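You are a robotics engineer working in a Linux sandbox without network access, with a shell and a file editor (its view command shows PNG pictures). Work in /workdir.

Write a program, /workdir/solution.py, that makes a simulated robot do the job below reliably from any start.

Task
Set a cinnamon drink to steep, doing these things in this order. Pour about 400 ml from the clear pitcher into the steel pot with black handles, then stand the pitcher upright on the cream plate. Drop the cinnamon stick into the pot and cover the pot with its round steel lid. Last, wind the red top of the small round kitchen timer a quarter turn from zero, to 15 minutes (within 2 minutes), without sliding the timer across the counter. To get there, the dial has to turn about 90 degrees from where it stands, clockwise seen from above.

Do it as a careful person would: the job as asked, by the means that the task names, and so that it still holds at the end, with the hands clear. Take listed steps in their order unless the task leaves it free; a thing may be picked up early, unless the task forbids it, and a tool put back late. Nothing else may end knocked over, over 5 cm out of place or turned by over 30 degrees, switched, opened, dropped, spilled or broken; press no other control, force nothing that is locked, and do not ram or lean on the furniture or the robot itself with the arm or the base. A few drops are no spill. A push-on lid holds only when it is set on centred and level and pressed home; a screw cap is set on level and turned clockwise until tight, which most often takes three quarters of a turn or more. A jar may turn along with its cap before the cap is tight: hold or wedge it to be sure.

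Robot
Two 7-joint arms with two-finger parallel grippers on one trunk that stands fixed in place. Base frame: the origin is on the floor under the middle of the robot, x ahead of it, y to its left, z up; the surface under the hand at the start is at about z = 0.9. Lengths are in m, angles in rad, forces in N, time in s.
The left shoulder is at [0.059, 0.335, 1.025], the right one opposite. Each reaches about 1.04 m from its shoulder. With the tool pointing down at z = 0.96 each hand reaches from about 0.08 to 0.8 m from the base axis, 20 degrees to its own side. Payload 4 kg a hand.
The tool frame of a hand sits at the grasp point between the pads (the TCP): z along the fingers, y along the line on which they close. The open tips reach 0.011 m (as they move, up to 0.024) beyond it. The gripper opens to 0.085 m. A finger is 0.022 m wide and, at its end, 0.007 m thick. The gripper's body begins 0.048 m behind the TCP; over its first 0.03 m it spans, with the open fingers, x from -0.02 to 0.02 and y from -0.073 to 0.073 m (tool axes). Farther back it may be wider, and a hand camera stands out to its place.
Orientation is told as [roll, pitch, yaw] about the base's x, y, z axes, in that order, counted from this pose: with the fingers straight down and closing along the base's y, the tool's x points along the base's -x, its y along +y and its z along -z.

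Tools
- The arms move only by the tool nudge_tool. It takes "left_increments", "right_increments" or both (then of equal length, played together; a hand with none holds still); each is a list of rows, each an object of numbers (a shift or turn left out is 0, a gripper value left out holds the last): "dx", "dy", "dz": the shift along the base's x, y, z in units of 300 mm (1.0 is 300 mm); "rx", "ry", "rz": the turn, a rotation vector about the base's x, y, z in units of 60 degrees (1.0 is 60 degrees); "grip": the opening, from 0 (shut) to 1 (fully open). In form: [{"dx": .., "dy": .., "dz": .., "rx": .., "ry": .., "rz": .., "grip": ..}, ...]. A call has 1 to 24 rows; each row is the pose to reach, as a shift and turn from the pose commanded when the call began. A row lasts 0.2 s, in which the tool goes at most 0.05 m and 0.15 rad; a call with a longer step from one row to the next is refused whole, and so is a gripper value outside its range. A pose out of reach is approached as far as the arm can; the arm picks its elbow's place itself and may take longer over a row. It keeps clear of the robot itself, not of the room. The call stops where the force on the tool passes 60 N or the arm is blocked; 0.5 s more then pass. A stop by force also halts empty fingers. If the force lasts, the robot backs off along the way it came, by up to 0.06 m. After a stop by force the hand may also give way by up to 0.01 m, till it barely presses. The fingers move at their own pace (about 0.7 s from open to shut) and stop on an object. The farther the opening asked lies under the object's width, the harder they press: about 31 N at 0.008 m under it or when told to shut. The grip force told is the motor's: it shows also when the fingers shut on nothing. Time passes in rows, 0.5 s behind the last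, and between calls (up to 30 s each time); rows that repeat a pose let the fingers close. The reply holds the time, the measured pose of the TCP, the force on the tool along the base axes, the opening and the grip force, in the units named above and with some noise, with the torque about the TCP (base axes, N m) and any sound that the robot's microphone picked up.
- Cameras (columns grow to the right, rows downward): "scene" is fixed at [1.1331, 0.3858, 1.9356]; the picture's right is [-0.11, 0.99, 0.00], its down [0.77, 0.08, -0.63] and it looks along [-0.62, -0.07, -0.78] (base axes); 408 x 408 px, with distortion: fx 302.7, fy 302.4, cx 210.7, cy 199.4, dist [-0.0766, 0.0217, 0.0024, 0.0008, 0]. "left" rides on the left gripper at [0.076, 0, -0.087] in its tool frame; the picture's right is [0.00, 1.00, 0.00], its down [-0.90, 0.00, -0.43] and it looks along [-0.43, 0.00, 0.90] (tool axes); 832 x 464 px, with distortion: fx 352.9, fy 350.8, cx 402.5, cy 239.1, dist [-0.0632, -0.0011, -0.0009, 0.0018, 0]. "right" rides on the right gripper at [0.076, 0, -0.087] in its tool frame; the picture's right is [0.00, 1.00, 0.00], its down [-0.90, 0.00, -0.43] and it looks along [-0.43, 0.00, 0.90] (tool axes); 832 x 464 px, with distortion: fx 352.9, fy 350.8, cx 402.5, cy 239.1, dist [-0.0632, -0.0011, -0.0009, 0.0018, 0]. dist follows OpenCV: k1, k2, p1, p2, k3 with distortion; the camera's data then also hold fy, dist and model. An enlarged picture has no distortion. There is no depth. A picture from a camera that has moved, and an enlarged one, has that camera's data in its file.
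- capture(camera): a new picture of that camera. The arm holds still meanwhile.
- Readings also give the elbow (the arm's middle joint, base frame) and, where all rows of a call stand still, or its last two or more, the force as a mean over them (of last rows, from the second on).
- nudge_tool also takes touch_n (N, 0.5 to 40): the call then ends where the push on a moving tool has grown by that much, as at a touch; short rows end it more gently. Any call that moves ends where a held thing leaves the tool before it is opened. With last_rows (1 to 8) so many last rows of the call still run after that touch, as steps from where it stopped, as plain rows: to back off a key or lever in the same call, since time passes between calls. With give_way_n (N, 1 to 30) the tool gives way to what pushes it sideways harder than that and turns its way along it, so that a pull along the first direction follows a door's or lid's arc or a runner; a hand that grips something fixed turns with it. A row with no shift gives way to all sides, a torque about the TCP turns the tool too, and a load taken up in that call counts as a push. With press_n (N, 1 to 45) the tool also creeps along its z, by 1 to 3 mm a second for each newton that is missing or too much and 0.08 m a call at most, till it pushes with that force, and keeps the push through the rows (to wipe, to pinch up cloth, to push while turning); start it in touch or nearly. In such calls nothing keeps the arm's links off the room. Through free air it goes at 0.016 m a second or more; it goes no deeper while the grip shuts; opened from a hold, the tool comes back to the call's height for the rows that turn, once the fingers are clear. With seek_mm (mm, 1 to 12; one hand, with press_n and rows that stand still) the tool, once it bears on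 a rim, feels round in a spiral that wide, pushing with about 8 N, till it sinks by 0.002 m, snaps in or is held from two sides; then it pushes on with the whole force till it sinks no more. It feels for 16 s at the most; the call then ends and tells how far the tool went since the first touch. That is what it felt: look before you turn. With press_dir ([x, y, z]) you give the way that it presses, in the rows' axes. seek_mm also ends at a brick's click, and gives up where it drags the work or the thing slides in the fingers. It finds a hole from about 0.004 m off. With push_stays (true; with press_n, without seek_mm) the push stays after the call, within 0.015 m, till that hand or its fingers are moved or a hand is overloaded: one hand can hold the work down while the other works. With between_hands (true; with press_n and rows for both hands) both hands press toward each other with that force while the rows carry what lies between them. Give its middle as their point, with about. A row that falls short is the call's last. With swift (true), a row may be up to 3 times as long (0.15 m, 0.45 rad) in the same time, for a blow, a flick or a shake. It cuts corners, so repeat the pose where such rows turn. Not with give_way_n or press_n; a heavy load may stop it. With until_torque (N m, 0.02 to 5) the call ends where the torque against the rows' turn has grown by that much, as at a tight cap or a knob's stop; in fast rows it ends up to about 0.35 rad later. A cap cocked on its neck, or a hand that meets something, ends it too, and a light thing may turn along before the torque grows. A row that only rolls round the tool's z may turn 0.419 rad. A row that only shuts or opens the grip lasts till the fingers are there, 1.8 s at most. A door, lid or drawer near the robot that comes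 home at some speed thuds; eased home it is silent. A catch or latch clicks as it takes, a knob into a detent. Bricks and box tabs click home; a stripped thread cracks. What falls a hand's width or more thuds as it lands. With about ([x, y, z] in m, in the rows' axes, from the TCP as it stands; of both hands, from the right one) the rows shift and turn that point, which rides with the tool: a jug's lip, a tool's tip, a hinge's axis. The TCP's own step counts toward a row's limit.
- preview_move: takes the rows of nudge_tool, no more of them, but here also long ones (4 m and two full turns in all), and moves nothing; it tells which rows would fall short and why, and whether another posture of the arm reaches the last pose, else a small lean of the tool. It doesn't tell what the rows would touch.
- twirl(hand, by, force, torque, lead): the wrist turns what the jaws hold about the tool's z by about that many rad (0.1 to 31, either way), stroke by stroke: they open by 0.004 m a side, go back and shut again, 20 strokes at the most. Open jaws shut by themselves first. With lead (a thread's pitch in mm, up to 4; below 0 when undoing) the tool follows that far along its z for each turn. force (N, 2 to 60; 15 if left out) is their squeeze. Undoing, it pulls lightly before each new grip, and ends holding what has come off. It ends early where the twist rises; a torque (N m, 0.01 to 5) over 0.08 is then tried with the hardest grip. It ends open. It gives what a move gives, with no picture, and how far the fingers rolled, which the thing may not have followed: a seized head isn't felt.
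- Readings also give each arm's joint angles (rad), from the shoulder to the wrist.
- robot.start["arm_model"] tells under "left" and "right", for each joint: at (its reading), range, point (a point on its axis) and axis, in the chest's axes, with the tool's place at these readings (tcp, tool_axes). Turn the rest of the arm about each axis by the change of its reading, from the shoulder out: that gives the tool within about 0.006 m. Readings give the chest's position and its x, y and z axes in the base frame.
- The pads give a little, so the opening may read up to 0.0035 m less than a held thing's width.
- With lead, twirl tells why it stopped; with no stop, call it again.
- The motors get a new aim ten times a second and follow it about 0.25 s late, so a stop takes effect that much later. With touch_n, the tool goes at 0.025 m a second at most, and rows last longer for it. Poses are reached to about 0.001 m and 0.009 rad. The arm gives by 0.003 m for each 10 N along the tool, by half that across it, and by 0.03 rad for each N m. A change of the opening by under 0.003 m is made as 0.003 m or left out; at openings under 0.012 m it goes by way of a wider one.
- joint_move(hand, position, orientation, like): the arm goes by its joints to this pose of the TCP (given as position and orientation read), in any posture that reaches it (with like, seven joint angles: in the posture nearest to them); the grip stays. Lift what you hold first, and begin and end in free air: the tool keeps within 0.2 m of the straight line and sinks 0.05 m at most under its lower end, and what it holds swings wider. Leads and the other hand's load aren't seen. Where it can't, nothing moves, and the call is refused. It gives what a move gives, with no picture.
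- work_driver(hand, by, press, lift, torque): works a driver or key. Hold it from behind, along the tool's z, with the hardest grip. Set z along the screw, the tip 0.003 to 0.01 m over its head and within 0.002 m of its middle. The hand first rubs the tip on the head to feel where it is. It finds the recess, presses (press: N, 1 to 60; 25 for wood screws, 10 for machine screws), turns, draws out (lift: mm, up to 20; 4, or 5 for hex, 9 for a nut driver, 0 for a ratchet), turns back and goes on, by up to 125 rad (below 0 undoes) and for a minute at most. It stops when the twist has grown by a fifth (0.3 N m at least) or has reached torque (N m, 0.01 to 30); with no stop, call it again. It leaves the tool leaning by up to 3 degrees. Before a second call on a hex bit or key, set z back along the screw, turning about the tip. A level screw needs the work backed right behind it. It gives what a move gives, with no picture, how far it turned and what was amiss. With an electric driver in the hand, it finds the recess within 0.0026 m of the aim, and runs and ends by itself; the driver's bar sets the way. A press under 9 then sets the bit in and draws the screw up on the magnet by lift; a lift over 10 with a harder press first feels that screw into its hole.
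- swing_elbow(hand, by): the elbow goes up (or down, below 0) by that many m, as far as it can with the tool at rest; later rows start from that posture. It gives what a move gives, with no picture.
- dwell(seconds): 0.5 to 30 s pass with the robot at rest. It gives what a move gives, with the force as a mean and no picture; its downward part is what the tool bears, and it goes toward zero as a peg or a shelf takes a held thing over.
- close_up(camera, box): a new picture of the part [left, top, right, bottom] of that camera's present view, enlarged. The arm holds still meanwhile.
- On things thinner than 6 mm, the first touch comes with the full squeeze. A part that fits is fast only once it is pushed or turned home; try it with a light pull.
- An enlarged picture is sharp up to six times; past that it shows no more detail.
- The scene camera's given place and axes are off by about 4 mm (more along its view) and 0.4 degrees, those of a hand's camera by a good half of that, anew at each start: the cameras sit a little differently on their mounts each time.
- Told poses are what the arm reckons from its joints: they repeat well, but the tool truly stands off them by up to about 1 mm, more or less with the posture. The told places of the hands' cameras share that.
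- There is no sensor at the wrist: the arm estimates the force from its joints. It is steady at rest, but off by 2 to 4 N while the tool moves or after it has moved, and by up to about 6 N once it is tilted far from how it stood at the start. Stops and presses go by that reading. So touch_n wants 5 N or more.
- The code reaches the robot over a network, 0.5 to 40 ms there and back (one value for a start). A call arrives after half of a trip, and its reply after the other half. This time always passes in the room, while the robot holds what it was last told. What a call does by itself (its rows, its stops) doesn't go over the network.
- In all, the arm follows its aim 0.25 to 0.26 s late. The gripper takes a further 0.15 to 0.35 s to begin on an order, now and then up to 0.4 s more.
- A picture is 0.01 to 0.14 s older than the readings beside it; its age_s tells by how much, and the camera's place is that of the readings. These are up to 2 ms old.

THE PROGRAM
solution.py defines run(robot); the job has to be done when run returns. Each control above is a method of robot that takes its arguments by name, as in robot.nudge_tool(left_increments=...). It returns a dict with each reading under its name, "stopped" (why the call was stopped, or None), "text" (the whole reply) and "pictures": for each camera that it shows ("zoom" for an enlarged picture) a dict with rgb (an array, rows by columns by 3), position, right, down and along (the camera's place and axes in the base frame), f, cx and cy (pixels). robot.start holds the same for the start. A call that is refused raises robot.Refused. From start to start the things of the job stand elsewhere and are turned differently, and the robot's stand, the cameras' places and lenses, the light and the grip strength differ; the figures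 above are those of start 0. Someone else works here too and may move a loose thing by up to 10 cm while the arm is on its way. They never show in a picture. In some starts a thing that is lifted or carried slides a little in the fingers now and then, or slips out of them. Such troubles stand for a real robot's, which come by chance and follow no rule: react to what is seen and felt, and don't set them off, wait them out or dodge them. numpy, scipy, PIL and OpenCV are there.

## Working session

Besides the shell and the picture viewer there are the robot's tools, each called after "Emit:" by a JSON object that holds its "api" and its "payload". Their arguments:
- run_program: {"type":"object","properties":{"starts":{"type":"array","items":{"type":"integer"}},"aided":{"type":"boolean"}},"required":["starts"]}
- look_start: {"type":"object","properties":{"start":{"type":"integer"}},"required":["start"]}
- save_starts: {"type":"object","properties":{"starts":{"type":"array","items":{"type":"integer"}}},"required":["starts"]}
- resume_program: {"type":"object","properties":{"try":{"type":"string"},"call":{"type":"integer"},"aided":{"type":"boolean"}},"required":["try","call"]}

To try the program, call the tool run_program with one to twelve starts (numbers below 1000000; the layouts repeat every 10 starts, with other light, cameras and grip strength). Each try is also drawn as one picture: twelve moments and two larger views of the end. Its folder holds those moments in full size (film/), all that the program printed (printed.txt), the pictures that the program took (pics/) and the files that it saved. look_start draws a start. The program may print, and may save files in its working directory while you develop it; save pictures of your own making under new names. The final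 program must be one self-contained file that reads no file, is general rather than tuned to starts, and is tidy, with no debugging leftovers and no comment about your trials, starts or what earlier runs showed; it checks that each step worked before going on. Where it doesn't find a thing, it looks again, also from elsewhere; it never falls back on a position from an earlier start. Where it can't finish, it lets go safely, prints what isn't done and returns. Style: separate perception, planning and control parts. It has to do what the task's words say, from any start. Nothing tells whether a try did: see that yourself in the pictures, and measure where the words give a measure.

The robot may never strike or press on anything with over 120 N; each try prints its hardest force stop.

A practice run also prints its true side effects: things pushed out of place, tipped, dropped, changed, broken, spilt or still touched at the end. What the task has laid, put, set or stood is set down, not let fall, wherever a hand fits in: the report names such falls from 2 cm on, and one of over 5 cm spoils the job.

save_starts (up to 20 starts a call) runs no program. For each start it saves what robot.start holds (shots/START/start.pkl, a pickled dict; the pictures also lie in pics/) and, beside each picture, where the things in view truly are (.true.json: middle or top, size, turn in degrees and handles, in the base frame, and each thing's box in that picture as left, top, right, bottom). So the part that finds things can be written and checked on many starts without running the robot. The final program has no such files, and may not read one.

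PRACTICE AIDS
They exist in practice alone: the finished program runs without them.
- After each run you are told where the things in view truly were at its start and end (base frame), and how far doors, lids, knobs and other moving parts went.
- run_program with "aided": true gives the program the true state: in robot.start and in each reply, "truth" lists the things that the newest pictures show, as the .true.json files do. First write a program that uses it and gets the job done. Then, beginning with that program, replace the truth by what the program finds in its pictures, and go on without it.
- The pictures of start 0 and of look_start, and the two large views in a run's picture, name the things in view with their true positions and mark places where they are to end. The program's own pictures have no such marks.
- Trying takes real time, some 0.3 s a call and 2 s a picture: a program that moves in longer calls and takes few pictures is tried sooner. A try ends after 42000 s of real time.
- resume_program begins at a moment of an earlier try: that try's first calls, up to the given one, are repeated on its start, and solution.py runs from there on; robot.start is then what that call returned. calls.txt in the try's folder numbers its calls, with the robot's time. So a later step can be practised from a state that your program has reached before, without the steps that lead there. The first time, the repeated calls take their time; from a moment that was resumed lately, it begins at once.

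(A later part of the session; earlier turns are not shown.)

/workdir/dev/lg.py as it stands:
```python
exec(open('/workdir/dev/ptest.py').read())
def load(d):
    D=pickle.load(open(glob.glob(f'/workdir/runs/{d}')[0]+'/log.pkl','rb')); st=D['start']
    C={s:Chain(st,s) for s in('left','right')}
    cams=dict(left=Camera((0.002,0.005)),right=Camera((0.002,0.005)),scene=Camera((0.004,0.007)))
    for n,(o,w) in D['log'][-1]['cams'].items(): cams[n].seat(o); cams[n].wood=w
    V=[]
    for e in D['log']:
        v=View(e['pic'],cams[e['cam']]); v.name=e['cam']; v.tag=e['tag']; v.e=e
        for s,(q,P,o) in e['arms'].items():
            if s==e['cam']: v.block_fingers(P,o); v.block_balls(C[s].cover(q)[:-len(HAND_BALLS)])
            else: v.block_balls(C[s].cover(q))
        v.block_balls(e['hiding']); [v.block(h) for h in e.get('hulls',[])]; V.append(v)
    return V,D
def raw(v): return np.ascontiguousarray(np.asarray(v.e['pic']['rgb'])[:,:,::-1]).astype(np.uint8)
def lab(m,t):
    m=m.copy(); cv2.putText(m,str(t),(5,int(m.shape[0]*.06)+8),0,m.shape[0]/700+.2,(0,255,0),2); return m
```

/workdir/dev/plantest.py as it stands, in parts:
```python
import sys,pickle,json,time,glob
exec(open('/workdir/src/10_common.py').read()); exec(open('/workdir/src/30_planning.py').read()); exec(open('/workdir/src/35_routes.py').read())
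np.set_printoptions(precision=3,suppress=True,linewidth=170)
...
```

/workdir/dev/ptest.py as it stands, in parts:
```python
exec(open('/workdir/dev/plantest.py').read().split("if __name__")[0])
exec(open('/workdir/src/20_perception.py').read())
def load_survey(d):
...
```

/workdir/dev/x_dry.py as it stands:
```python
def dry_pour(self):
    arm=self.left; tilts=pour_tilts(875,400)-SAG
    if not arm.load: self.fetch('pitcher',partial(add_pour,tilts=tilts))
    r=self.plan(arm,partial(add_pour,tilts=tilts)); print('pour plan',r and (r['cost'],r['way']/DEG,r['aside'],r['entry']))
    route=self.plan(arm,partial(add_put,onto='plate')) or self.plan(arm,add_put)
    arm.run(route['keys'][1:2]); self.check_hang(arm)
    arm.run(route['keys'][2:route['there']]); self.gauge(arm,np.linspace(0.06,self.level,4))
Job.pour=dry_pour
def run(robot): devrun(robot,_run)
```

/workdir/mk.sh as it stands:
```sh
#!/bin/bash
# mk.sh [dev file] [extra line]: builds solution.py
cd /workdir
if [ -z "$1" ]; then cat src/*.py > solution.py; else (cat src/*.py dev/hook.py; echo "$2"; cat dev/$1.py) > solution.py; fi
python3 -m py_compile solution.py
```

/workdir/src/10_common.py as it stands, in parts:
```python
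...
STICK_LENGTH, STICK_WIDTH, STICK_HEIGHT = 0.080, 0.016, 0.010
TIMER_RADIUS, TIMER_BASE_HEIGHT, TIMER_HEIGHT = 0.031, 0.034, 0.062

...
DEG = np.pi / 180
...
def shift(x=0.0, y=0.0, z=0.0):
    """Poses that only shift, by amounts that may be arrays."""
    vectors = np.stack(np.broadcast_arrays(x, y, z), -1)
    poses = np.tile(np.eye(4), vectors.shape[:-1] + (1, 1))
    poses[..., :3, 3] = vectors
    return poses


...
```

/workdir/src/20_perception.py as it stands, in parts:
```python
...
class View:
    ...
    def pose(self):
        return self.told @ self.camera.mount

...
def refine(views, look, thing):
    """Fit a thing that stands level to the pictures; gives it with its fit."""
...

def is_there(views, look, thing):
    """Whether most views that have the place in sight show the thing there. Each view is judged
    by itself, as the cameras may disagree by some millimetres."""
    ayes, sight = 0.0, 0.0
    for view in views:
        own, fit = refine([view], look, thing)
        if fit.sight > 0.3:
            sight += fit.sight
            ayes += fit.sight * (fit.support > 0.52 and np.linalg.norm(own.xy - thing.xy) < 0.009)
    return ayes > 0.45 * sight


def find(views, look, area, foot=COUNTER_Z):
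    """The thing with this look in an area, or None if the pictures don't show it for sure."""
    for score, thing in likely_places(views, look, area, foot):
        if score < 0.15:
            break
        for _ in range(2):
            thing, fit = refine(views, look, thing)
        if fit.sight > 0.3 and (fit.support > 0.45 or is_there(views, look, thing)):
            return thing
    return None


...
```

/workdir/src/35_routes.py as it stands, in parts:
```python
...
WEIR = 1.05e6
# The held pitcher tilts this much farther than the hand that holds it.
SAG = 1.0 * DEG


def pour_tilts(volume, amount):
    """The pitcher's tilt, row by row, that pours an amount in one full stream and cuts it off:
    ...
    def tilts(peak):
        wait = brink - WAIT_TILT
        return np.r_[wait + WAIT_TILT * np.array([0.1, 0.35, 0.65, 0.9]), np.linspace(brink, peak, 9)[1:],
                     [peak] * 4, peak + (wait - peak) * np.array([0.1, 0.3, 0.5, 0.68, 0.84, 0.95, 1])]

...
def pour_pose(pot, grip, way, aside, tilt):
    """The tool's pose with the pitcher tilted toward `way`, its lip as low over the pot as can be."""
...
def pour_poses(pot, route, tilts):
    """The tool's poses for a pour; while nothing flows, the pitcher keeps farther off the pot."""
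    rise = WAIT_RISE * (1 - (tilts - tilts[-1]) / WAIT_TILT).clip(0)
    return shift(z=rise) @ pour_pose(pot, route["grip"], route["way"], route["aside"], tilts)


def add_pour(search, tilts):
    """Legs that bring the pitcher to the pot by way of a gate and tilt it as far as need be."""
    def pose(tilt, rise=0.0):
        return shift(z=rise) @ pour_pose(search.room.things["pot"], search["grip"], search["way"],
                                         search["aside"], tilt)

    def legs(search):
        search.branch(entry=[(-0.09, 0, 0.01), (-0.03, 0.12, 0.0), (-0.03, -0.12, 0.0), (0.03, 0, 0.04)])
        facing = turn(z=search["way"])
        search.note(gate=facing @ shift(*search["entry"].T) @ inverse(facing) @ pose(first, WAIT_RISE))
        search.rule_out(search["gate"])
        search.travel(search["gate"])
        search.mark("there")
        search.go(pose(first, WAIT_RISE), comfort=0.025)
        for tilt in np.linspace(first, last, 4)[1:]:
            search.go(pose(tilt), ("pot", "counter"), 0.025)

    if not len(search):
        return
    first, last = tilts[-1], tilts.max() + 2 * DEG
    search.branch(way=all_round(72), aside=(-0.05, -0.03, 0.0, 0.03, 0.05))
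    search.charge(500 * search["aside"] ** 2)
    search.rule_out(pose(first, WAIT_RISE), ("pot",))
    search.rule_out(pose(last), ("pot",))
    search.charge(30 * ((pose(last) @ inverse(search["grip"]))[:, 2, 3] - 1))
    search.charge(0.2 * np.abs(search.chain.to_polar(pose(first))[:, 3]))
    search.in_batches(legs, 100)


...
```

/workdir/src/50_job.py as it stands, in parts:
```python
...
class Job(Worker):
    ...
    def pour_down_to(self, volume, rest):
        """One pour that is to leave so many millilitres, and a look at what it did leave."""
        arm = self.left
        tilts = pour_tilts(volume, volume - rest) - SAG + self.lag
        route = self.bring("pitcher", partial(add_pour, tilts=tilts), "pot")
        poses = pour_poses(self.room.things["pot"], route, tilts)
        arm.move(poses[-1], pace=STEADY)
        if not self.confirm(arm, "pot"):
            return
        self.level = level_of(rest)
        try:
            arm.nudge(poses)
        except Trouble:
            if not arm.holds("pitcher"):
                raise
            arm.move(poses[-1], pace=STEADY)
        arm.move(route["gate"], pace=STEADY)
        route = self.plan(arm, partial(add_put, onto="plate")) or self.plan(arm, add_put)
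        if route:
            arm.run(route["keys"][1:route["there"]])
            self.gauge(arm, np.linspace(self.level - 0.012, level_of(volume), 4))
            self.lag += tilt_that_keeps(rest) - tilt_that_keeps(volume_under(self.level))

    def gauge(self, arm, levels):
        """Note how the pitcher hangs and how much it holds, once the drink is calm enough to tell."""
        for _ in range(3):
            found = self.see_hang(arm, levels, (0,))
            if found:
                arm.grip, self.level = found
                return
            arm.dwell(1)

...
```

```bash
cd /workdir; sed -i 's/look=drink_look(e\[.level.\]) if n==.pitcher. else LOOKS\[n\]/look=drink_looks(e["level"]) if n=="pitcher" else [LOOKS[n]]/' dev/trk.py
(time python3 dev/trk.py '03[02]*' pot plate > /tmp/trk_old.txt 2>&1) 2>&1 | grep real
python3 - <<'EOF'
p='/workdir/src/20_perception.py'; s=open(p).read()
old=s[s.index('def is_there('):s.index('def find(views')]
new='''def is_there(views, look, thing):
    """Whether most views that have the place in sight show the thing there. Each view is judged
    by itself, and only across its line of sight, as the cameras may disagree by some millimetres."""
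    ayes, sight = 0.0, 0.0
    for view in views:
        own, fit = refine([view], look, thing)
        if fit.sight > 0.3:
            ray = thing.pose[:3, 3] + look.outline.mean(0) - view.eye
            off = np.linalg.norm(np.cross([*own.xy - thing.xy, 0], ray)) / np.linalg.norm(ray)
            sight += fit.sight
            ayes += fit.sight * (fit.support > 0.52 and off < 0.007)
    return ayes > 0.45 * sight


'''
s=s.replace(old,new); open(p,'w').write(s)
EOF
(time python3 dev/trk.py '03[02]*' pot plate > /tmp/trk_new.txt 2>&1) 2>&1 | grep real; cat /tmp/trk_old.txt; echo; cat /tmp/trk_new.txt
```

```text
real	0m48.222s
real	0m45.083s
WRONG 030_start50 ('pot', 'lid', 3, 0.9) 0.02 0.011 54
WRONG 030_start50 ('pot', 'lid', 3, 0.9) 0.04 0.011 54
WRONG 030_start50 ('pot', 'lid', 3, 0.9) 0.07 0.011 54
WRONG 030_start50 ('pot', 'lid', 3, 0.9) 0.1 0.011 54
WRONG 030_start54 ('pot', 'stick', 3, 0.9) 0.02 0.009 52
WRONG 030_start54 ('pot', 'lid', 3, 0.9) 0.02 0.01 60
WRONG 032_start78 ('pot', 'pitcher', 3, 0.9) 0 0.013 27
WRONG 032_start78 ('pot', 'pitcher', 3, 0.9) 0.02 0.013 27
WRONG 032_start78 ('pot', 'pitcher', 3, 0.9) 0.04 0.013 27
WRONG 032_start78 ('pot', 'pitcher', 3, 0.9) 0.07 0.013 27
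WRONG 032_start78 ('pot', 'pitcher', 3, 0.9) 0.1 0.013 27
WRONG 032_start78 ('pot', 'pitcher', 3, 0.9) 0 0.013 36
WRONG 032_start78 ('pot', 'pitcher', 3, 0.9) 0.02 0.013 36
WRONG 032_start78 ('pot', 'pitcher', 3, 0.9) 0.04 0.012 36
WRONG 032_start78 ('pot', 'pitcher', 3, 0.9) 0.07 0.013 36
WRONG 032_start78 ('pot', 'pitcher', 3, 0.9) 0.1 0.013 36
('plate', 'pitcher', 3, 0.9, False) n 8 none 0 wrong 0 err mean/max [0.9 1.8]
('plate', 'pitcher', 3, 0.9, True) n 32 none 0 wrong 0 err mean/max [1.  3.9]
('pot', 'lid', 3, 0.9, False) n 8 none 0 wrong 0 err mean/max [3.5 6.6]
('pot', 'lid', 3, 0.9, True) n 32 none 3 wrong 5 err mean/max [4.2 7.7]
('pot', 'pitcher', 3, 0.9, False) n 18 none 0 wrong 2 err mean/max [1.8 3.8]
('pot', 'pitcher', 3, 0.9, True) n 72 none 0 wrong 8 err mean/max [1.9 4.2]
('pot', 'stick', 3, 0.9, False) n 8 none 0 wrong 0 err mean/max [1.9 5.3]
('pot', 'stick', 3, 0.9, True) n 32 none 0 wrong 1 err mean/max [2.1 5.4]
('pot', None, 1, 0.9, False) n 8 none 0 wrong 0 err mean/max [1.8 3.1]
('pot', None, 1, 0.9, True) n 32 none 4 wrong 0 err mean/max [2.5 4.5]

WRONG 030_start50 ('pot', 'lid', 3, 0.9) 0.02 0.011 54
WRONG 030_start50 ('pot', 'lid', 3, 0.9) 0.04 0.011 54
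WRONG 030_start50 ('pot', 'lid', 3, 0.9) 0.07 0.011 54
WRONG 030_start50 ('pot', 'lid', 3, 0.9) 0.1 0.011 54
WRONG 030_start54 ('pot', 'lid', 3, 0.9) 0.02 0.01 60
WRONG 032_start62 ('pot', 'pitcher', 3, 0.9) 0.02 0.009 29
WRONG 032_start65 ('pot', 'pitcher', 3, 0.9) 0.04 0.009 33
WRONG 032_start78 ('pot', 'pitcher', 3, 0.9) 0.02 0.013 27
WRONG 032_start78 ('pot', 'pitcher', 3, 0.9) 0.04 0.013 27
WRONG 032_start78 ('pot', 'pitcher', 3, 0.9) 0.07 0.013 27
WRONG 032_start78 ('pot', 'pitcher', 3, 0.9) 0.1 0.013 27
WRONG 032_start78 ('pot', 'pitcher', 3, 0.9) 0 0.013 36
WRONG 032_start78 ('pot', 'pitcher', 3, 0.9) 0.02 0.013 36
WRONG 032_start78 ('pot', 'pitcher', 3, 0.9) 0.04 0.012 36
WRONG 032_start78 ('pot', 'pitcher', 3, 0.9) 0.07 0.013 36
WRONG 032_start78 ('pot', 'pitcher', 3, 0.9) 0.1 0.013 36
('plate', 'pitcher', 3, 0.9, False) n 8 none 0 wrong 0 err mean/max [0.9 1.8]
('plate', 'pitcher', 3, 0.9, True) n 32 none 0 wrong 0 err mean/max [1.  3.9]
('pot', 'lid', 3, 0.9, False) n 8 none 0 wrong 0 err mean/max [3.5 6.6]
('pot', 'lid', 3, 0.9, True) n 32 none 3 wrong 5 err mean/max [4.1 6.6]
('pot', 'pitcher', 3, 0.9, False) n 18 none 0 wrong 1 err mean/max [1.8 3.8]
('pot', 'pitcher', 3, 0.9, True) n 72 none 0 wrong 10 err mean/max [1.9 4.2]
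('pot', 'stick', 3, 0.9, False) n 8 none 0 wrong 0 err mean/max [1.9 5.3]
('pot', 'stick', 3, 0.9, True) n 32 none 0 wrong 0 err mean/max [2.1 5.4]
('pot', None, 1, 0.9, False) n 8 none 0 wrong 0 err mean/max [1.8 3.1]
('pot', None, 1, 0.9, True) n 32 none 4 wrong 0 err mean/max [2.5 4.5]
```

```bash
cd /workdir; python3 - <<'EOF'
p='src/35_routes.py'; s=open(p).read()
s=s.replace('''# The held pitcher tilts this much farther than the hand that holds it.
SAG = 1.0 * DEG
''','''# The held pitcher tilts a little farther than the hand. A leaning pinch is softer, and lets it
# hang back by a share of the lean.
SAG, LEAN_SHARE = 0.5 * DEG, 0.135
''')
s=s.replace('''    return shift(z=rise) @ pour_pose(pot, route["grip"], route["way"], route["aside"], tilts)
''','''    more = LEAN_SHARE * np.arccos(min(-route["grip"][2, 2], 1)) - SAG
    return shift(z=rise) @ pour_pose(pot, route["grip"], route["way"], route["aside"], tilts + more)
''')
s=s.replace("first, last = tilts[-1], tilts.max() + 2 * DEG","first, last = tilts[-1], tilts.max() + DEG")
open(p,'w').write(s)
p='src/50_job.py'; s=open(p).read()
s=s.replace("pour_tilts(volume, volume - rest) - SAG + self.lag","pour_tilts(volume, volume - rest) + self.lag")
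s=s.replace('''        """Note how the pitcher hangs and how much it holds, once the drink is calm enough to tell."""''','''        """Note how much the pitcher in the hand holds, once the drink is calm enough to tell."""''')
s=s.replace("                arm.grip, self.level = found\n","                self.level = found[1]\n")
open(p,'w').write(s)
EOF
sed -i 's/tilts=pour_tilts(875,400)-SAG/tilts=pour_tilts(875,400)/' dev/x_dry.py
./mk.sh; python3 - <<'EOF'
import re,ast
s=open('/workdir/solution.py').read()
t=ast.parse(s)
names=[]
for n in ast.walk(t):
    if isinstance(n,(ast.FunctionDef,ast.ClassDef)): names.append(n.name)
for n in t.body:
    if isinstance(n,ast.Assign):
        for x in ast.walk(n.targets[0]):
            if isinstance(x,ast.Name): names.append(x.id)
    if isinstance(n,(ast.Import,ast.ImportFrom)): names+= [a.asname or a.name for a in n.names]
for n in set(names):
    if len(re.findall(r'\b'+n+r'\b',s))<2: print('unused',n)
print(max(map(len,s.split('\n'))), len(s.split('\n')))
EOF
python3 -m pyflakes solution.py 2>&1 | head; sed -n 1,19p src/10_common.py; cat src/30_planning.py
```

```text
unused __getitem__
unused __len__
unused TIMER_BASE_HEIGHT
120 1957
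python3.13: No module named pyflakes
"""Set a cinnamon drink to steep.

Pour 400 ml from the pitcher into the pot, stand the pitcher on the plate, put the
cinnamon stick into the pot, cover the pot and wind the timer to 15 minutes.

The file has four parts: perception (pictures to places), planning (places to arm
routes), control (routes to robot calls) and the job, which ties them together.
Lengths are in m and angles in rad; a pose is a 4x4 matrix in the base frame.
"""
from dataclasses import dataclass, field
from functools import partial

import cv2
import numpy as np
from scipy.ndimage import maximum_filter1d, median_filter
from scipy.optimize import brentq, least_squares
from scipy.spatial.transform import Rotation

# ======================================================================================
# ======================================================================================
# Planning
# ======================================================================================

JOINT_MARGIN = 0.06
CLEARANCE, COMFORT = 0.008, 0.05

# For each load, the arches over which it may go: the least height and the most radius of the
# tool, and the part of the way over which it rises to them.
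ARCHES = {None: [(0, 1, 0.15), (1.08, 0.6, 0.15), (1.17, 0.5, 0.15), (1.25, 0.42, 0.15), (1.22, 0.52, 0)],
          "pitcher": [(0, 1, 0.15), (1.16, 0.56, 0.15), (1.22, 0.45, 0.15), (1.24, 0.5, 0)],
          "stick": [(0, 1, 0.15), (1.0, 0.4, 0.15), (1.07, 0.55, 0.15), (1.07, 0.38, 0.15), (1.18, 0.5, 0.15),
                    (1.07, 0.36, 0), (1.18, 0.5, 0)],
          "lid": [(0, 1, 0.15), (1.04, 0.4, 0.15), (1.09, 0.62, 0.15), (1.09, 0.4, 0.15), (1.19, 0.58, 0.15),
                  (1.09, 0.33, 0.05), (1.19, 0.6, 0), (1.24, 0.48, 0)]}

MAST = (0.0, 0.0, 0.0, 0.06, 0.0, 1.7)
MAST_HEAD = (0.02, 0.0, 0.0, 0.13, 1.48, 1.7)

# Balls (x, y, z, radius) that cover the hand, in the tool frame.
HAND_BALLS = np.array([
    [0, 0, 0.008, 0.016], [0, 0.03, -0.02, 0.02], [0, -0.03, -0.02, 0.02],
    [0, 0.048, -0.065, 0.027], [0, -0.048, -0.065, 0.027], [0, 0, -0.075, 0.03],
    [0, 0, -0.125, 0.048], [0, 0, -0.185, 0.05], [0, 0, -0.245, 0.05],
    [0.078, 0, -0.105, 0.035], [0.06, 0, -0.165, 0.04]])


def balls(centres, radius):
    centres = np.reshape(centres, (-1, 3))
    return np.column_stack([centres, np.full(len(centres), radius)])


# Balls that cover each thing that is carried, in its own frame.
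LOAD_BALLS = {
    "pitcher": np.vstack([
        *(balls([0, 0, height], pitcher_radius(height)) for height in (0.052, 0.083, 0.114, 0.145)),
        balls(ring(0.036, 0.015, all_round(8)), 0.017), balls(ring(0.040, 0.184, all_round(8)), 0.017),
        balls([[PITCHER_HANDLE_REACH, 0, height] for height in (0.06, 0.093, 0.127, 0.16)], 0.014)]),
    "lid": np.vstack([balls(ring(0.094, 0.012, all_round(16)), 0.014), balls([0, 0, 0.02], 0.02)]),
    "stick": balls([[along, 0, 0.005] for along in (-0.033, 0, 0.033)], 0.009)}


def solids(name, thing):
    """Upright tubes (x, y, inner radius, outer radius, bottom, top) that cover a thing."""
    def tube(along, inner, outer, bottom, top, across=0.0):
        x, y, _ = carry(thing.pose, np.array([[along, across, 0]]))[0]
        return x, y, inner, outer, thing.z + bottom, thing.z + top

    return {
        "pitcher": [tube(0, 0, PITCHER_RIM_RADIUS, 0, PITCHER_HEIGHT), tube(0.07, 0, 0.024, 0.04, 0.176)],
        "pot": [tube(0, POT_RADIUS - 0.004, POT_RADIUS, 0, POT_HEIGHT)] + [
            tube(along, 0, 0.024, 0.075, 0.1, across) for along in (-0.123, 0.123) for across in (-0.018, 0.018)],
        "plate": [tube(0, 0, PLATE_RADIUS, 0, PLATE_HEIGHT)],
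        "lid": [tube(0, 0, LID_RADIUS, 0, 0.02), tube(0, 0, KNOB_RADIUS, 0, 0.04)],
        "stick": [tube(along, 0, 0.015, 0, STICK_HEIGHT) for along in (-0.027, 0, 0.027)],
        "timer": [tube(0, 0, TIMER_RADIUS, 0, TIMER_HEIGHT)],
        "disc": [tube(0, 0, 0.062, 0, 0.026)],
        "crock": [tube(0, 0, 0.052, 0, 0.17), tube(0, 0, 0.09, 0.17, 0.22), tube(0, 0, 0.125, 0.22, 0.3)],
    }[name]


class Chain:
    """The kinematics of one arm; every method takes many postures at once."""

    def __init__(self, start, side):
        model = start["arm_model"][side]
        chest = shift(*start["chest position"])
        chest[:3, :3] = np.transpose(start["chest axes"])
        self.home = np.array(model["at"])
        self.low, self.high = np.transpose(model["range"])
        self.points = carry(chest, np.array(model["point"]))
        axes = np.array(model["axis"]) @ chest[:3, :3].T
        self.axes = axes / np.linalg.norm(axes, axis=1, keepdims=True)
        self.cross = np.cross(np.eye(3), self.axes[:, None])
        tool = shift(*model["tcp"])
        tool[:3, :3] = Rotation.from_matrix(np.transpose(model["tool_axes"])).as_matrix()
        self.tool = chest @ tool
        self.shoulder, elbow, wrist = self.points[1::2]
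        self.span = np.linalg.norm(elbow - self.shoulder) + np.linalg.norm(wrist - elbow)
        self.hand_length = np.linalg.norm(self.tool[:3, 3] - wrist)

    def forward(self, q):
        """The tool's pose, and a point and the axis of each joint."""
        frame = np.tile(np.eye(4), (len(q), 1, 1))
        points, axes = np.zeros((2, len(q), 7, 3))
        for j, angle in enumerate((q - self.home).T[:, :, None, None]):
            matrix = frame[:, :3, :3]
            points[:, j] = matrix @ self.points[j] + frame[:, :3, 3]
            axes[:, j] = matrix @ self.axes[j]
            cross = self.cross[j]
            matrix = matrix @ (np.eye(3) + np.sin(angle) * cross + (1 - np.cos(angle)) * (cross @ cross))
            frame[:, :3, :3] = matrix
            frame[:, :3, 3] = points[:, j] - matrix @ self.points[j]
        return frame @ self.tool, points, axes

    def follow(self, q, poses, rounds=2):
        """The least change of the joints toward the poses, as the robot's own rows make it."""
        for _ in range(rounds):
            tool, points, axes = self.forward(q)
            error = np.hstack([poses[..., :3, 3] - tool[:, :3, 3], 0.3 * turn_between(tool, poses)])
            rates = np.concatenate([np.cross(axes, tool[:, None, :3, 3] - points), 0.3 * axes], 2)
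            damped = np.swapaxes(rates, 1, 2) @ rates + 1e-4 * np.eye(6)
            step = (rates @ np.linalg.solve(damped, error[..., None]))[..., 0]
            q = q + step * 0.4 / np.abs(step).max(1, keepdims=True).clip(0.4)
        return q, np.linalg.norm(error, axis=1)

    def margin(self, q):
        return np.minimum(q - self.low, self.high - q)

    def easy_posture(self, pose):
        """A posture for the pose with the elbow high and every joint far from its ends."""
        seeds = np.random.default_rng(0).uniform(self.low, self.high, (300, 7))
        q, error = self.follow(seeds, pose, 40)
        q = wrap(q)
        ease = self.margin(q).min(1).clip(max=0.4) + 2 * self.forward(q)[1][:, 3, 2]
        ease -= 0.1 * np.abs(q[:, [2, 4]]).sum(1)
        usable = (error < 1e-3) & (self.margin(q).min(1) > 0)
        return q[np.where(usable, ease, -np.inf).argmax()] if usable.any() else None

    def body(self, q):
        """Balls that cover the arm and its hand."""
        tool, points, _ = self.forward(q)
        shoulder, elbow, wrist = points[:, 1], points[:, 3], points[:, 5]
        links = [a + (b - a) * part for a, b in ((shoulder, elbow), (elbow, wrist))
                 for part in (0.25, 0.5, 0.75, 1.0)]
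        centres = np.concatenate([np.stack(links, 1), carry(tool, HAND_BALLS[:, :3])], 1)
        return centres, np.r_[np.full(len(links), 0.058), HAND_BALLS[:, 3]]

    def cover(self, q):
        """Balls (x, y, z, radius) for one posture: first the arm's pedestal and links, then its hand."""
        centres, radii = self.body(q[None])
        pedestal = balls(self.shoulder - np.outer([0.28, 0.21, 0.14, 0.07, 0], [0, 0, 1]), 0.066)
        return np.vstack([pedestal, np.column_stack([centres[0], radii])])

    def to_polar(self, poses):
        """Poses as radius, bearing, height, twist and swing about the shoulder."""
        out = poses[..., :2, 3] - self.shoulder[:2]
        upright = poses @ DOWN
        twist = np.arctan2(upright[..., 1, 0] - upright[..., 0, 1], upright[..., 0, 0] + upright[..., 1, 1])
        swing = rotation_vector(turn(z=-twist) @ upright)
        return np.stack([np.linalg.norm(out, axis=-1), heading(out), poses[..., 2, 3],
                         wrap(twist - heading(out)), swing[..., 0], swing[..., 1]], -1)

    def from_polar(self, polar):
        radius, bearing, height, twist, swing_x, swing_y = np.moveaxis(polar, -1, 0)
        place = shift(self.shoulder[0] + radius * np.cos(bearing),
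                      self.shoulder[1] + radius * np.sin(bearing), height)
        return place @ turn(z=twist + bearing) @ turn(swing_x, swing_y) @ DOWN

    def eased(self, poses, lean):
        """The poses turned about the TCP so that the hand leans back toward its shoulder."""
        bearing = heading(poses[..., :2, 3] - self.shoulder[:2])
        leaning = turn(lean * np.sin(bearing), -lean * np.cos(bearing)) @ poses
        leaning[..., :3, 3] = poses[..., :3, 3]
        return leaning

    @staticmethod
    def extent(a, b):
        """About how far the tool goes and turns between two polar poses."""
        change = b - a
        sweep = np.maximum(a[..., 0], b[..., 0]) * change[..., 1]
        way = np.sqrt(change[..., 0] ** 2 + sweep ** 2 + change[..., 2] ** 2)
        swing = np.linalg.norm(change[..., 4:], axis=-1)
        return way, np.hypot(change[..., 1] + change[..., 3], swing) + 0.2 * swing


class Search:
    """Many routes for one arm, grown leg by leg; those that fail are dropped on the way.

    Each route has a value under each name in `choice`: what was chosen for it by `branch`
    and whatever is stored with `note`.
    """

    def __init__(self, chain, q, pose, room, others):
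        self.chain, self.room = chain, room
        self.fixed = [MAST, MAST_HEAD] + [(x, y, 0, r + 0.02, z - r, z + r) for x, y, z, r in others]
        self.load = None
        self.choice = {"q": q[None], "keys": chain.to_polar(pose)[None, None], "cost": np.zeros(1)}

    def __getitem__(self, name):
        return self.choice[name]

    def __len__(self):
        return len(self["cost"])

    def note(self, **values):
        self.choice.update(values)

    def select(self, rows):
        self.choice = {name: values[rows] for name, values in self.choice.items()}

    def branch(self, **options):
        for name, values in options.items():
            count = len(self)
            self.select(np.repeat(np.arange(count), len(values)))
            self.choice[name] = np.array(values)[np.tile(np.arange(len(values)), count)]

    def charge(self, cost):
        self.choice["cost"] = self["cost"] + cost

    def hold(self, name, grip):
        """From here on the hand carries a thing; grip is the tool's pose in its frame."""
        self.load = name
        self.note(grip=np.broadcast_to(grip, (len(self), 4, 4)))

    def mark(self, name):
        """Remember under a name how many key poses the routes have so far."""
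        self.note(**{name: np.full(len(self), self["keys"].shape[1])})

    def rule_out(self, poses, touching=()):
        """Drop the routes for which these poses are plainly too far or not free."""
        wrist = carry(poses, np.array([[0, 0, -self.chain.hand_length]]))[:, 0]
        slack = self.chain.span - np.linalg.norm(wrist - self.chain.shoulder, axis=1)
        room = self._clearance(carry(poses, HAND_BALLS[:, :3]), HAND_BALLS[:, 3], poses, touching)
        self.charge(0.5 * (1 - slack / 0.05).clip(0) + 0.3 * (1 - room / COMFORT).clip(0))
        self.select((slack > 0) & (room > CLEARANCE))

    def go(self, poses, touching=(), comfort=COMFORT):
        """One short leg to these poses; the things named in `touching` are no obstacles on it."""
        if len(self):
            self.note(goal=self.chain.to_polar(np.broadcast_to(poses, (len(self), 4, 4))))
            self.select(np.abs(self["goal"][:, 3] - self["keys"][:, -1, 3]) < np.pi)
            self._leg(self["goal"], touching, comfort)

    def travel(self, poses):
        """Legs to these poses, over the best of some arches."""
        if not len(self):
            return
        self.note(goal=self.chain.to_polar(np.broadcast_to(poses, (len(self), 4, 4))),
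                  origin=self["keys"][:, -1], parent=np.arange(len(self)))
        self.branch(arch=ARCHES[self.load])
        if self.load:
            self.charge(3 * (self["arch"][:, 0] - self["goal"][:, 2]).clip(0))
        for near, far in (("origin", "goal"), ("goal", "origin")):
            via = self[near] + self["arch"][:, 2:] * (self[far] - self[near])
            via[:, 2] = np.maximum(via[:, 2], self["arch"][:, 0])
            via[:, 0] = np.minimum(via[:, 0], self["arch"][:, 1])
            self._leg(via)
        self._leg(self["goal"])
        self.select(np.argsort(self["cost"]))
        self.select(np.unique(self["parent"], return_index=True)[1])

    def in_batches(self, add, size=48):
        """Let `add` go on with the cheapest routes, and with dearer ones only if those all fail."""
        self.select(np.argsort(self["cost"]))
        choice, load, count, first = self.choice, self.load, len(self), 0
        while first < count:
            self.choice, self.load = choice, load
            self.select(slice(first, first + size))
            add(self)
            if len(self):
                return
            first, size = first + size, 2 * size

    def best(self):
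        """The values of the cheapest route, or None."""
        if len(self):
            row = self["cost"].argmin()
            return {name: values[row] for name, values in self.choice.items()}
        return None

    def _leg(self, goal, touching=(), comfort=COMFORT):
        if not len(self):
            return
        least = CLEARANCE
        if self["keys"].shape[1] == 1:
            tool = self.chain.from_polar(self["keys"][:, 0])
            least = min(least, self._clearance(*self.chain.body(self["q"]), tool, touching).min() - 0.002)
        self.note(keys=np.concatenate([self["keys"], goal[:, None]], 1), worry=np.zeros(len(self)))
        way, angle = self.chain.extent(self["keys"][:, -2], goal)
        steps = int(max(way.max() / 0.035, angle.max() / 0.2)) + 1
        for part in np.arange(1, steps + 1) / steps:
            start, end = self["keys"][:, -2], self["keys"][:, -1]
            poses = self.chain.from_polar(start + part * (end - start))
            q, error = self.chain.follow(self["q"], poses, 3)
            room = self._clearance(*self.chain.body(q), poses, touching)
            margin = self.chain.margin(q)
            worry = (2 * (1 - room / comfort).clip(0) ** 2 + 3 * (1 - margin.min(1) / 0.4).clip(0) ** 2
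                     + 2 * (1 - margin[:, 3] / 0.6).clip(0) ** 2 + (1 - np.abs(q[:, 5]) / 0.4).clip(0))
            self.charge(0.08 * np.linalg.norm(q - self["q"], axis=1))
            self.note(q=q, worry=np.maximum(self["worry"], worry))
            self.select((error < 2e-3) & (margin.min(1) > JOINT_MARGIN) & (room > least))
            if not len(self):
                return
        self.charge(0.5 * self["worry"])

    def _clearance(self, centres, radii, poses, touching):
        tubes = self.fixed + [tube for name, thing in self.room.things.items()
                              if name != self.load and name not in touching for tube in solids(name, thing)]
        if self.load:
            load = LOAD_BALLS[self.load]
            centres = np.concatenate([centres, carry(poses @ inverse(self["grip"]), load[:, :3])], 1)
            radii = np.r_[radii, load[:, 3]]
        gap = self.room.wall_y - centres[..., 1]
        if "counter" not in touching:
            gap = np.minimum(gap, centres[..., 2] - COUNTER_Z)
        x, y, z = np.moveaxis(centres.astype(np.float32), -1, 0)
        for tube_x, tube_y, inner, outer, bottom, top in np.array(tubes, np.float32):
            out = np.hypot(x - tube_x, y - tube_y)
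            beside = np.maximum(out - outer, inner - out).clip(0)
            gap = np.minimum(gap, np.hypot(beside, np.maximum(z - top, bottom - z).clip(0)))
        return (gap - radii).min(1, initial=np.inf)
```

```bash
cd /workdir; sed -i 's/^TIMER_RADIUS, TIMER_BASE_HEIGHT, TIMER_HEIGHT = 0.031, 0.034, 0.062/TIMER_RADIUS, TIMER_HEIGHT = 0.031, 0.062/' src/10_common.py
./mk.sh x_dry
```

```text
(no output)
```

Emit:
{"api": "run_program", "payload": {"starts": [70,111,72,74,75,87,88,79,80,82,98,89], "aided": true}}

```text
start 70: the program ran to its end; ended at 204 s after 120 calls; force stops 0; side effects: none; picture: runs/033_start70/film.png
truly, at the start (base frame, m): plastic pitcher middle [0.318, 0.234, 1.0], turned 180.0 degrees; steel pot middle [0.565, 0.729, 0.954], turned 164.0 degrees; plastic plate middle [0.603, 0.283, 0.909], turned -4.0 degrees; cinnamon stick middle [0.541, 0.087, 0.905], turned -7.0 degrees; steel pot lid middle [0.551, -0.123, 0.919], turned -175.0 degrees; dial middle [0.28, -0.058, 0.948], turned to 0.0 degrees (shut 0.0, open 355.0); kitchen timer middle [0.28, -0.058, 0.917], turned 164.0 degrees
truly, at the end (base frame, m): plastic pitcher middle [0.614, 0.27, 1.005], turned 148.0 degrees; steel pot middle [0.565, 0.729, 0.954], turned 164.0 degrees; plastic plate middle [0.603, 0.283, 0.909], turned -4.0 degrees; steel pot lid middle [0.565, 0.729, 1.023], turned -95.0 degrees; dial middle [0.28, -0.058, 0.948], turned to 90.1 degrees (shut 0.0, open 355.0); kitchen timer middle [0.28, -0.058, 0.917], turned 164.0 degrees
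truly, parts that move: dial turns from 0 (shut) to 355 (open) degrees: 0 at the start, 0 to 91.7 on the way, 90.1 at the end; front right burner knob turns from 0 (shut) to 160 (open) degrees: -0 at the start, -0 to -0 on the way, -0 at the end

start 111: the program ran to its end; ended at 252 s after 132 calls; force stops 0; side effects: none; picture: runs/033_start111/film.png
truly, at the start (base frame, m): plastic pitcher middle [0.252, 0.313, 1.0], turned 75.0 degrees; steel pot middle [0.34, 0.665, 0.954], turned -117.0 degrees; plastic plate middle [0.588, 0.112, 0.909], turned -161.0 degrees; cinnamon stick middle [0.279, 0.061, 0.905], turned 119.0 degrees; steel pot lid middle [0.49, -0.209, 0.919], turned 163.0 degrees; dial middle [0.4, -0.011, 0.948], turned to 0.0 degrees (shut 0.0, open 355.0); kitchen timer middle [0.4, -0.011, 0.917], turned -137.0 degrees
truly, at the end (base frame, m): plastic pitcher middle [0.564, 0.112, 1.005], turned -11.0 degrees; steel pot middle [0.334, 0.665, 0.954], turned -121.0 degrees; plastic plate middle [0.588, 0.112, 0.909], turned -161.0 degrees; steel pot lid middle [0.332, 0.666, 1.023], turned -94.0 degrees; dial middle [0.4, -0.011, 0.948], turned to 89.1 degrees (shut 0.0, open 355.0); kitchen timer middle [0.4, -0.011, 0.917], turned -138.0 degrees
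truly, parts that move: dial turns from 0 (shut) to 355 (open) degrees: 0 at the start, 0 to 90.8 on the way, 89.1 at the end; front right burner knob turns from 0 (shut) to 160 (open) degrees: -0 at the start, -0 to -0 on the way, -0 at the end

start 72: the program ran to its end; ended at 243 s after 129 calls; force stops 0; side effects: none; picture: runs/033_start72/film.png
truly, at the start (base frame, m): plastic pitcher middle [0.403, 0.119, 1.0], turned -119.0 degrees; steel pot middle [0.469, 0.651, 0.954], turned -82.0 degrees; plastic plate middle [0.67, 0.09, 0.909], turned 88.0 degrees; cinnamon stick middle [0.221, 0.221, 0.905], turned 23.0 degrees; steel pot lid middle [0.635, -0.263, 0.919], turned 118.0 degrees; dial middle [0.302, -0.327, 0.948], turned to 0.0 degrees (shut 0.0, open 355.0); kitchen timer middle [0.302, -0.327, 0.917], turned 85.0 degrees
truly, at the end (base frame, m): plastic pitcher middle [0.67, 0.074, 1.005], turned 110.0 degrees; steel pot middle [0.464, 0.653, 0.954], turned -87.0 degrees; plastic plate middle [0.67, 0.09, 0.909], turned 88.0 degrees; steel pot lid middle [0.465, 0.655, 1.023], turned -144.0 degrees; dial middle [0.301, -0.327, 0.948], turned to 89.7 degrees (shut 0.0, open 355.0); kitchen timer middle [0.301, -0.327, 0.917], turned 85.0 degrees
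truly, parts that move: dial turns from 0 (shut) to 355 (open) degrees: 0 at the start, 0 to 91.6 on the way, 89.7 at the end; front right burner knob turns from 0 (shut) to 160 (open) degrees: -0 at the start, -0 to -0 on the way, -0 at the end

start 74: the program ran to its end; ended at 263 s after 145 calls; force stops 0; side effects: none; picture: runs/033_start74/film.png
truly, at the start (base frame, m): plastic pitcher middle [0.419, 0.339, 1.0], turned -137.0 degrees; steel pot middle [0.546, 0.831, 0.954], turned 90.0 degrees; plastic plate middle [0.653, 0.399, 0.909], turned 5.0 degrees; cinnamon stick middle [0.603, 0.231, 0.905], turned -163.0 degrees; steel pot lid middle [0.52, -0.05, 0.919], turned 107.0 degrees; dial middle [0.368, 0.162, 0.948], turned to 0.0 degrees (shut 0.0, open 355.0); kitchen timer middle [0.368, 0.162, 0.917], turned -83.0 degrees
truly, at the end (base frame, m): plastic pitcher middle [0.666, 0.391, 1.005], turned 174.0 degrees; steel pot middle [0.537, 0.824, 0.954], turned 88.0 degrees; plastic plate middle [0.653, 0.399, 0.909], turned 5.0 degrees; steel pot lid middle [0.535, 0.825, 1.023], turned -153.0 degrees; dial middle [0.368, 0.16, 0.948], turned to 88.6 degrees (shut 0.0, open 355.0); kitchen timer middle [0.368, 0.16, 0.917], turned -87.0 degrees
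truly, parts that move: dial turns from 0 (shut) to 355 (open) degrees: 0 at the start, 0 to 90.4 on the way, 88.6 at the end; front right burner knob turns from 0 (shut) to 160 (open) degrees: -0 at the start, -0 to -0 on the way, -0 at the end

start 75: the program ran to its end; ended at 271 s after 147 calls; force stops 0; side effects: none; picture: runs/033_start75/film.png
truly, at the start (base frame, m): plastic pitcher middle [0.485, 0.336, 1.0], turned -91.0 degrees; steel pot middle [0.606, 0.673, 0.954], turned -115.0 degrees; plastic plate middle [0.746, 0.26, 0.909], turned 0.0 degrees; cinnamon stick middle [0.321, 0.125, 0.905], turned -64.0 degrees; steel pot lid middle [0.654, -0.199, 0.919], turned -167.0 degrees; dial middle [0.421, -0.109, 0.948], turned to 0.0 degrees (shut 0.0, open 355.0); kitchen timer middle [0.421, -0.109, 0.917], turned -99.0 degrees
truly, at the end (base frame, m): plastic pitcher middle [0.741, 0.284, 1.005], turned -86.0 degrees; steel pot middle [0.599, 0.676, 0.954], turned -120.0 degrees; plastic plate middle [0.746, 0.26, 0.909], turned 0.0 degrees; steel pot lid middle [0.597, 0.677, 1.023], turned -88.0 degrees; dial middle [0.42, -0.11, 0.948], turned to 88.3 degrees (shut 0.0, open 355.0); kitchen timer middle [0.42, -0.11, 0.917], turned -100.0 degrees
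truly, parts that move: dial turns from 0 (shut) to 355 (open) degrees: 0 at the start, 0 to 90.6 on the way, 88.3 at the end

start 87: the simulator could not run this start; take another

start 88: the program ran to its end; ended at 231 s after 121 calls; force stops 0; side effects: none; picture: runs/033_start88/film.png
truly, at the start (base frame, m): plastic pitcher middle [0.319, 0.21, 1.0], turned -81.0 degrees; steel pot middle [0.601, 0.777, 0.954], turned 139.0 degrees; plastic plate middle [0.538, 0.271, 0.909], turned -179.0 degrees; cinnamon stick middle [0.566, 0.053, 0.905], turned -128.0 degrees; steel pot lid middle [0.548, -0.245, 0.919], turned 15.0 degrees; dial middle [0.361, -0.206, 0.948], turned to 0.0 degrees (shut 0.0, open 355.0); kitchen timer middle [0.361, -0.206, 0.917], turned 170.0 degrees
truly, at the end (base frame, m): plastic pitcher middle [0.524, 0.283, 1.005], turned -51.0 degrees; steel pot middle [0.597, 0.778, 0.954], turned 135.0 degrees; plastic plate middle [0.538, 0.271, 0.909], turned -179.0 degrees; steel pot lid middle [0.596, 0.779, 1.023], turned 117.0 degrees; dial middle [0.361, -0.206, 0.948], turned to 89.5 degrees (shut 0.0, open 355.0); kitchen timer middle [0.361, -0.206, 0.917], turned 169.0 degrees
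truly, parts that move: dial turns from 0 (shut) to 355 (open) degrees: 0 at the start, 0 to 91.1 on the way, 89.5 at the end

start 79: the program ran to its end; ended at 244 s after 129 calls; force stops 0; side effects: none; picture: runs/033_start79/film.png
truly, at the start (base frame, m): plastic pitcher middle [0.413, 0.39, 1.0], turned -86.0 degrees; steel pot middle [0.525, 0.843, 0.954], turned 11.0 degrees; plastic plate middle [0.607, 0.311, 0.909], turned 94.0 degrees; cinnamon stick middle [0.395, 0.155, 0.905], turned 97.0 degrees; steel pot lid middle [0.672, 0.05, 0.919], turned 65.0 degrees; dial middle [0.35, 0.016, 0.948], turned to 0.0 degrees (shut 0.0, open 355.0); kitchen timer middle [0.35, 0.016, 0.917], turned 27.0 degrees
truly, at the end (base frame, m): plastic pitcher middle [0.614, 0.294, 1.005], turned 131.0 degrees; steel pot middle [0.521, 0.845, 0.954], turned 7.0 degrees; plastic plate middle [0.607, 0.311, 0.909], turned 94.0 degrees; steel pot lid middle [0.519, 0.845, 1.023], turned 144.0 degrees; dial middle [0.351, 0.016, 0.948], turned to 89.1 degrees (shut 0.0, open 355.0); kitchen timer middle [0.351, 0.016, 0.917], turned 26.0 degrees
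truly, parts that move: dial turns from 0 (shut) to 355 (open) degrees: 0 at the start, 0 to 90.9 on the way, 89.1 at the end; front right burner knob turns from 0 (shut) to 160 (open) degrees: -0 at the start, -0 to -0 on the way, -0 at the end

start 80: the program ran to its end; ended at 275 s after 168 calls; force stops 0; side effects: none; picture: runs/033_start80/film.png
truly, at the start (base frame, m): plastic pitcher middle [0.318, 0.234, 1.0], turned 180.0 degrees; steel pot middle [0.565, 0.729, 0.954], turned 164.0 degrees; plastic plate middle [0.603, 0.283, 0.909], turned -4.0 degrees; cinnamon stick middle [0.541, 0.087, 0.905], turned -7.0 degrees; steel pot lid middle [0.551, -0.123, 0.919], turned -175.0 degrees; dial middle [0.28, -0.058, 0.948], turned to 0.0 degrees (shut 0.0, open 355.0); kitchen timer middle [0.28, -0.058, 0.917], turned 164.0 degrees
truly, at the end (base frame, m): plastic pitcher middle [0.615, 0.271, 1.005], turned 151.0 degrees; steel pot middle [0.565, 0.729, 0.954], turned 164.0 degrees; plastic plate middle [0.603, 0.283, 0.909], turned -4.0 degrees; steel pot lid middle [0.565, 0.73, 1.023], turned -95.0 degrees; dial middle [0.28, -0.058, 0.948], turned to 88.2 degrees (shut 0.0, open 355.0); kitchen timer middle [0.28, -0.058, 0.917], turned 164.0 degrees
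truly, parts that move: dial turns from 0 (shut) to 355 (open) degrees: 0 at the start, 0 to 89.8 on the way, 88.2 at the end; front right burner knob turns from 0 (shut) to 160 (open) degrees: -0 at the start, -0 to -0 on the way, -0 at the end

start 82: the program ran to its end; ended at 231 s after 121 calls; force stops 0; side effects: none; picture: runs/033_start82/film.png
truly, at the start (base frame, m): plastic pitcher middle [0.403, 0.119, 1.0], turned -119.0 degrees; steel pot middle [0.469, 0.651, 0.954], turned -82.0 degrees; plastic plate middle [0.67, 0.09, 0.909], turned 88.0 degrees; cinnamon stick middle [0.221, 0.221, 0.905], turned 23.0 degrees; steel pot lid middle [0.635, -0.263, 0.919], turned 118.0 degrees; dial middle [0.302, -0.327, 0.948], turned to 0.0 degrees (shut 0.0, open 355.0); kitchen timer middle [0.302, -0.327, 0.917], turned 85.0 degrees
truly, at the end (base frame, m): plastic pitcher middle [0.67, 0.073, 1.005], turned 107.0 degrees; steel pot middle [0.466, 0.656, 0.954], turned -87.0 degrees; plastic plate middle [0.67, 0.09, 0.909], turned 88.0 degrees; steel pot lid middle [0.466, 0.657, 1.023], turned -162.0 degrees; dial middle [0.302, -0.327, 0.948], turned to 89.1 degrees (shut 0.0, open 355.0); kitchen timer middle [0.302, -0.327, 0.917], turned 85.0 degrees
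truly, parts that move: dial turns from 0 (shut) to 355 (open) degrees: 0 at the start, 0 to 91.3 on the way, 89.1 at the end; front right burner knob turns from 0 (shut) to 160 (open) degrees: -0 at the start, -0 to -0 on the way, -0 at the end

start 98: the program ran to its end; ended at 232 s after 131 calls; force stops 0; side effects: none; picture: runs/033_start98/film.png
truly, at the start (base frame, m): plastic pitcher middle [0.319, 0.21, 1.0], turned -81.0 degrees; steel pot middle [0.601, 0.777, 0.954], turned 139.0 degrees; plastic plate middle [0.538, 0.271, 0.909], turned -179.0 degrees; cinnamon stick middle [0.566, 0.053, 0.905], turned -128.0 degrees; steel pot lid middle [0.548, -0.245, 0.919], turned 15.0 degrees; dial middle [0.361, -0.206, 0.948], turned to 0.0 degrees (shut 0.0, open 355.0); kitchen timer middle [0.361, -0.206, 0.917], turned 170.0 degrees
truly, at the end (base frame, m): plastic pitcher middle [0.527, 0.281, 1.005], turned -55.0 degrees; steel pot middle [0.6, 0.775, 0.954], turned 139.0 degrees; plastic plate middle [0.538, 0.271, 0.909], turned -179.0 degrees; steel pot lid middle [0.6, 0.773, 1.023], turned 121.0 degrees; dial middle [0.361, -0.206, 0.948], turned to 89.3 degrees (shut 0.0, open 355.0); kitchen timer middle [0.361, -0.206, 0.917], turned 170.0 degrees
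truly, parts that move: dial turns from 0 (shut) to 355 (open) degrees: 0 at the start, 0 to 91 on the way, 89.3 at the end

start 89: the program ran to its end; ended at 285 s after 165 calls; force stops 0; side effects: none; picture: runs/033_start89/film.png
truly, at the start (base frame, m): plastic pitcher middle [0.413, 0.39, 1.0], turned -86.0 degrees; steel pot middle [0.525, 0.843, 0.954], turned 11.0 degrees; plastic plate middle [0.607, 0.311, 0.909], turned 94.0 degrees; cinnamon stick middle [0.395, 0.155, 0.905], turned 97.0 degrees; steel pot lid middle [0.672, 0.05, 0.919], turned 65.0 degrees; dial middle [0.35, 0.016, 0.948], turned to 0.0 degrees (shut 0.0, open 355.0); kitchen timer middle [0.35, 0.016, 0.917], turned 27.0 degrees
truly, at the end (base frame, m): plastic pitcher middle [0.614, 0.292, 1.005], turned 129.0 degrees; steel pot middle [0.527, 0.836, 0.954], turned 9.0 degrees; plastic plate middle [0.607, 0.311, 0.909], turned 94.0 degrees; steel pot lid middle [0.527, 0.834, 1.023], turned 148.0 degrees; dial middle [0.351, 0.016, 0.948], turned to 88.4 degrees (shut 0.0, open 355.0); kitchen timer middle [0.351, 0.016, 0.917], turned 26.0 degrees
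truly, parts that move: dial turns from 0 (shut) to 355 (open) degrees: 0 at the start, 0 to 90.5 on the way, 88.4 at the end; front right burner knob turns from 0 (shut) to 160 (open) degrees: -0 at the start, -0 to -0 on the way, -0 at the end
```

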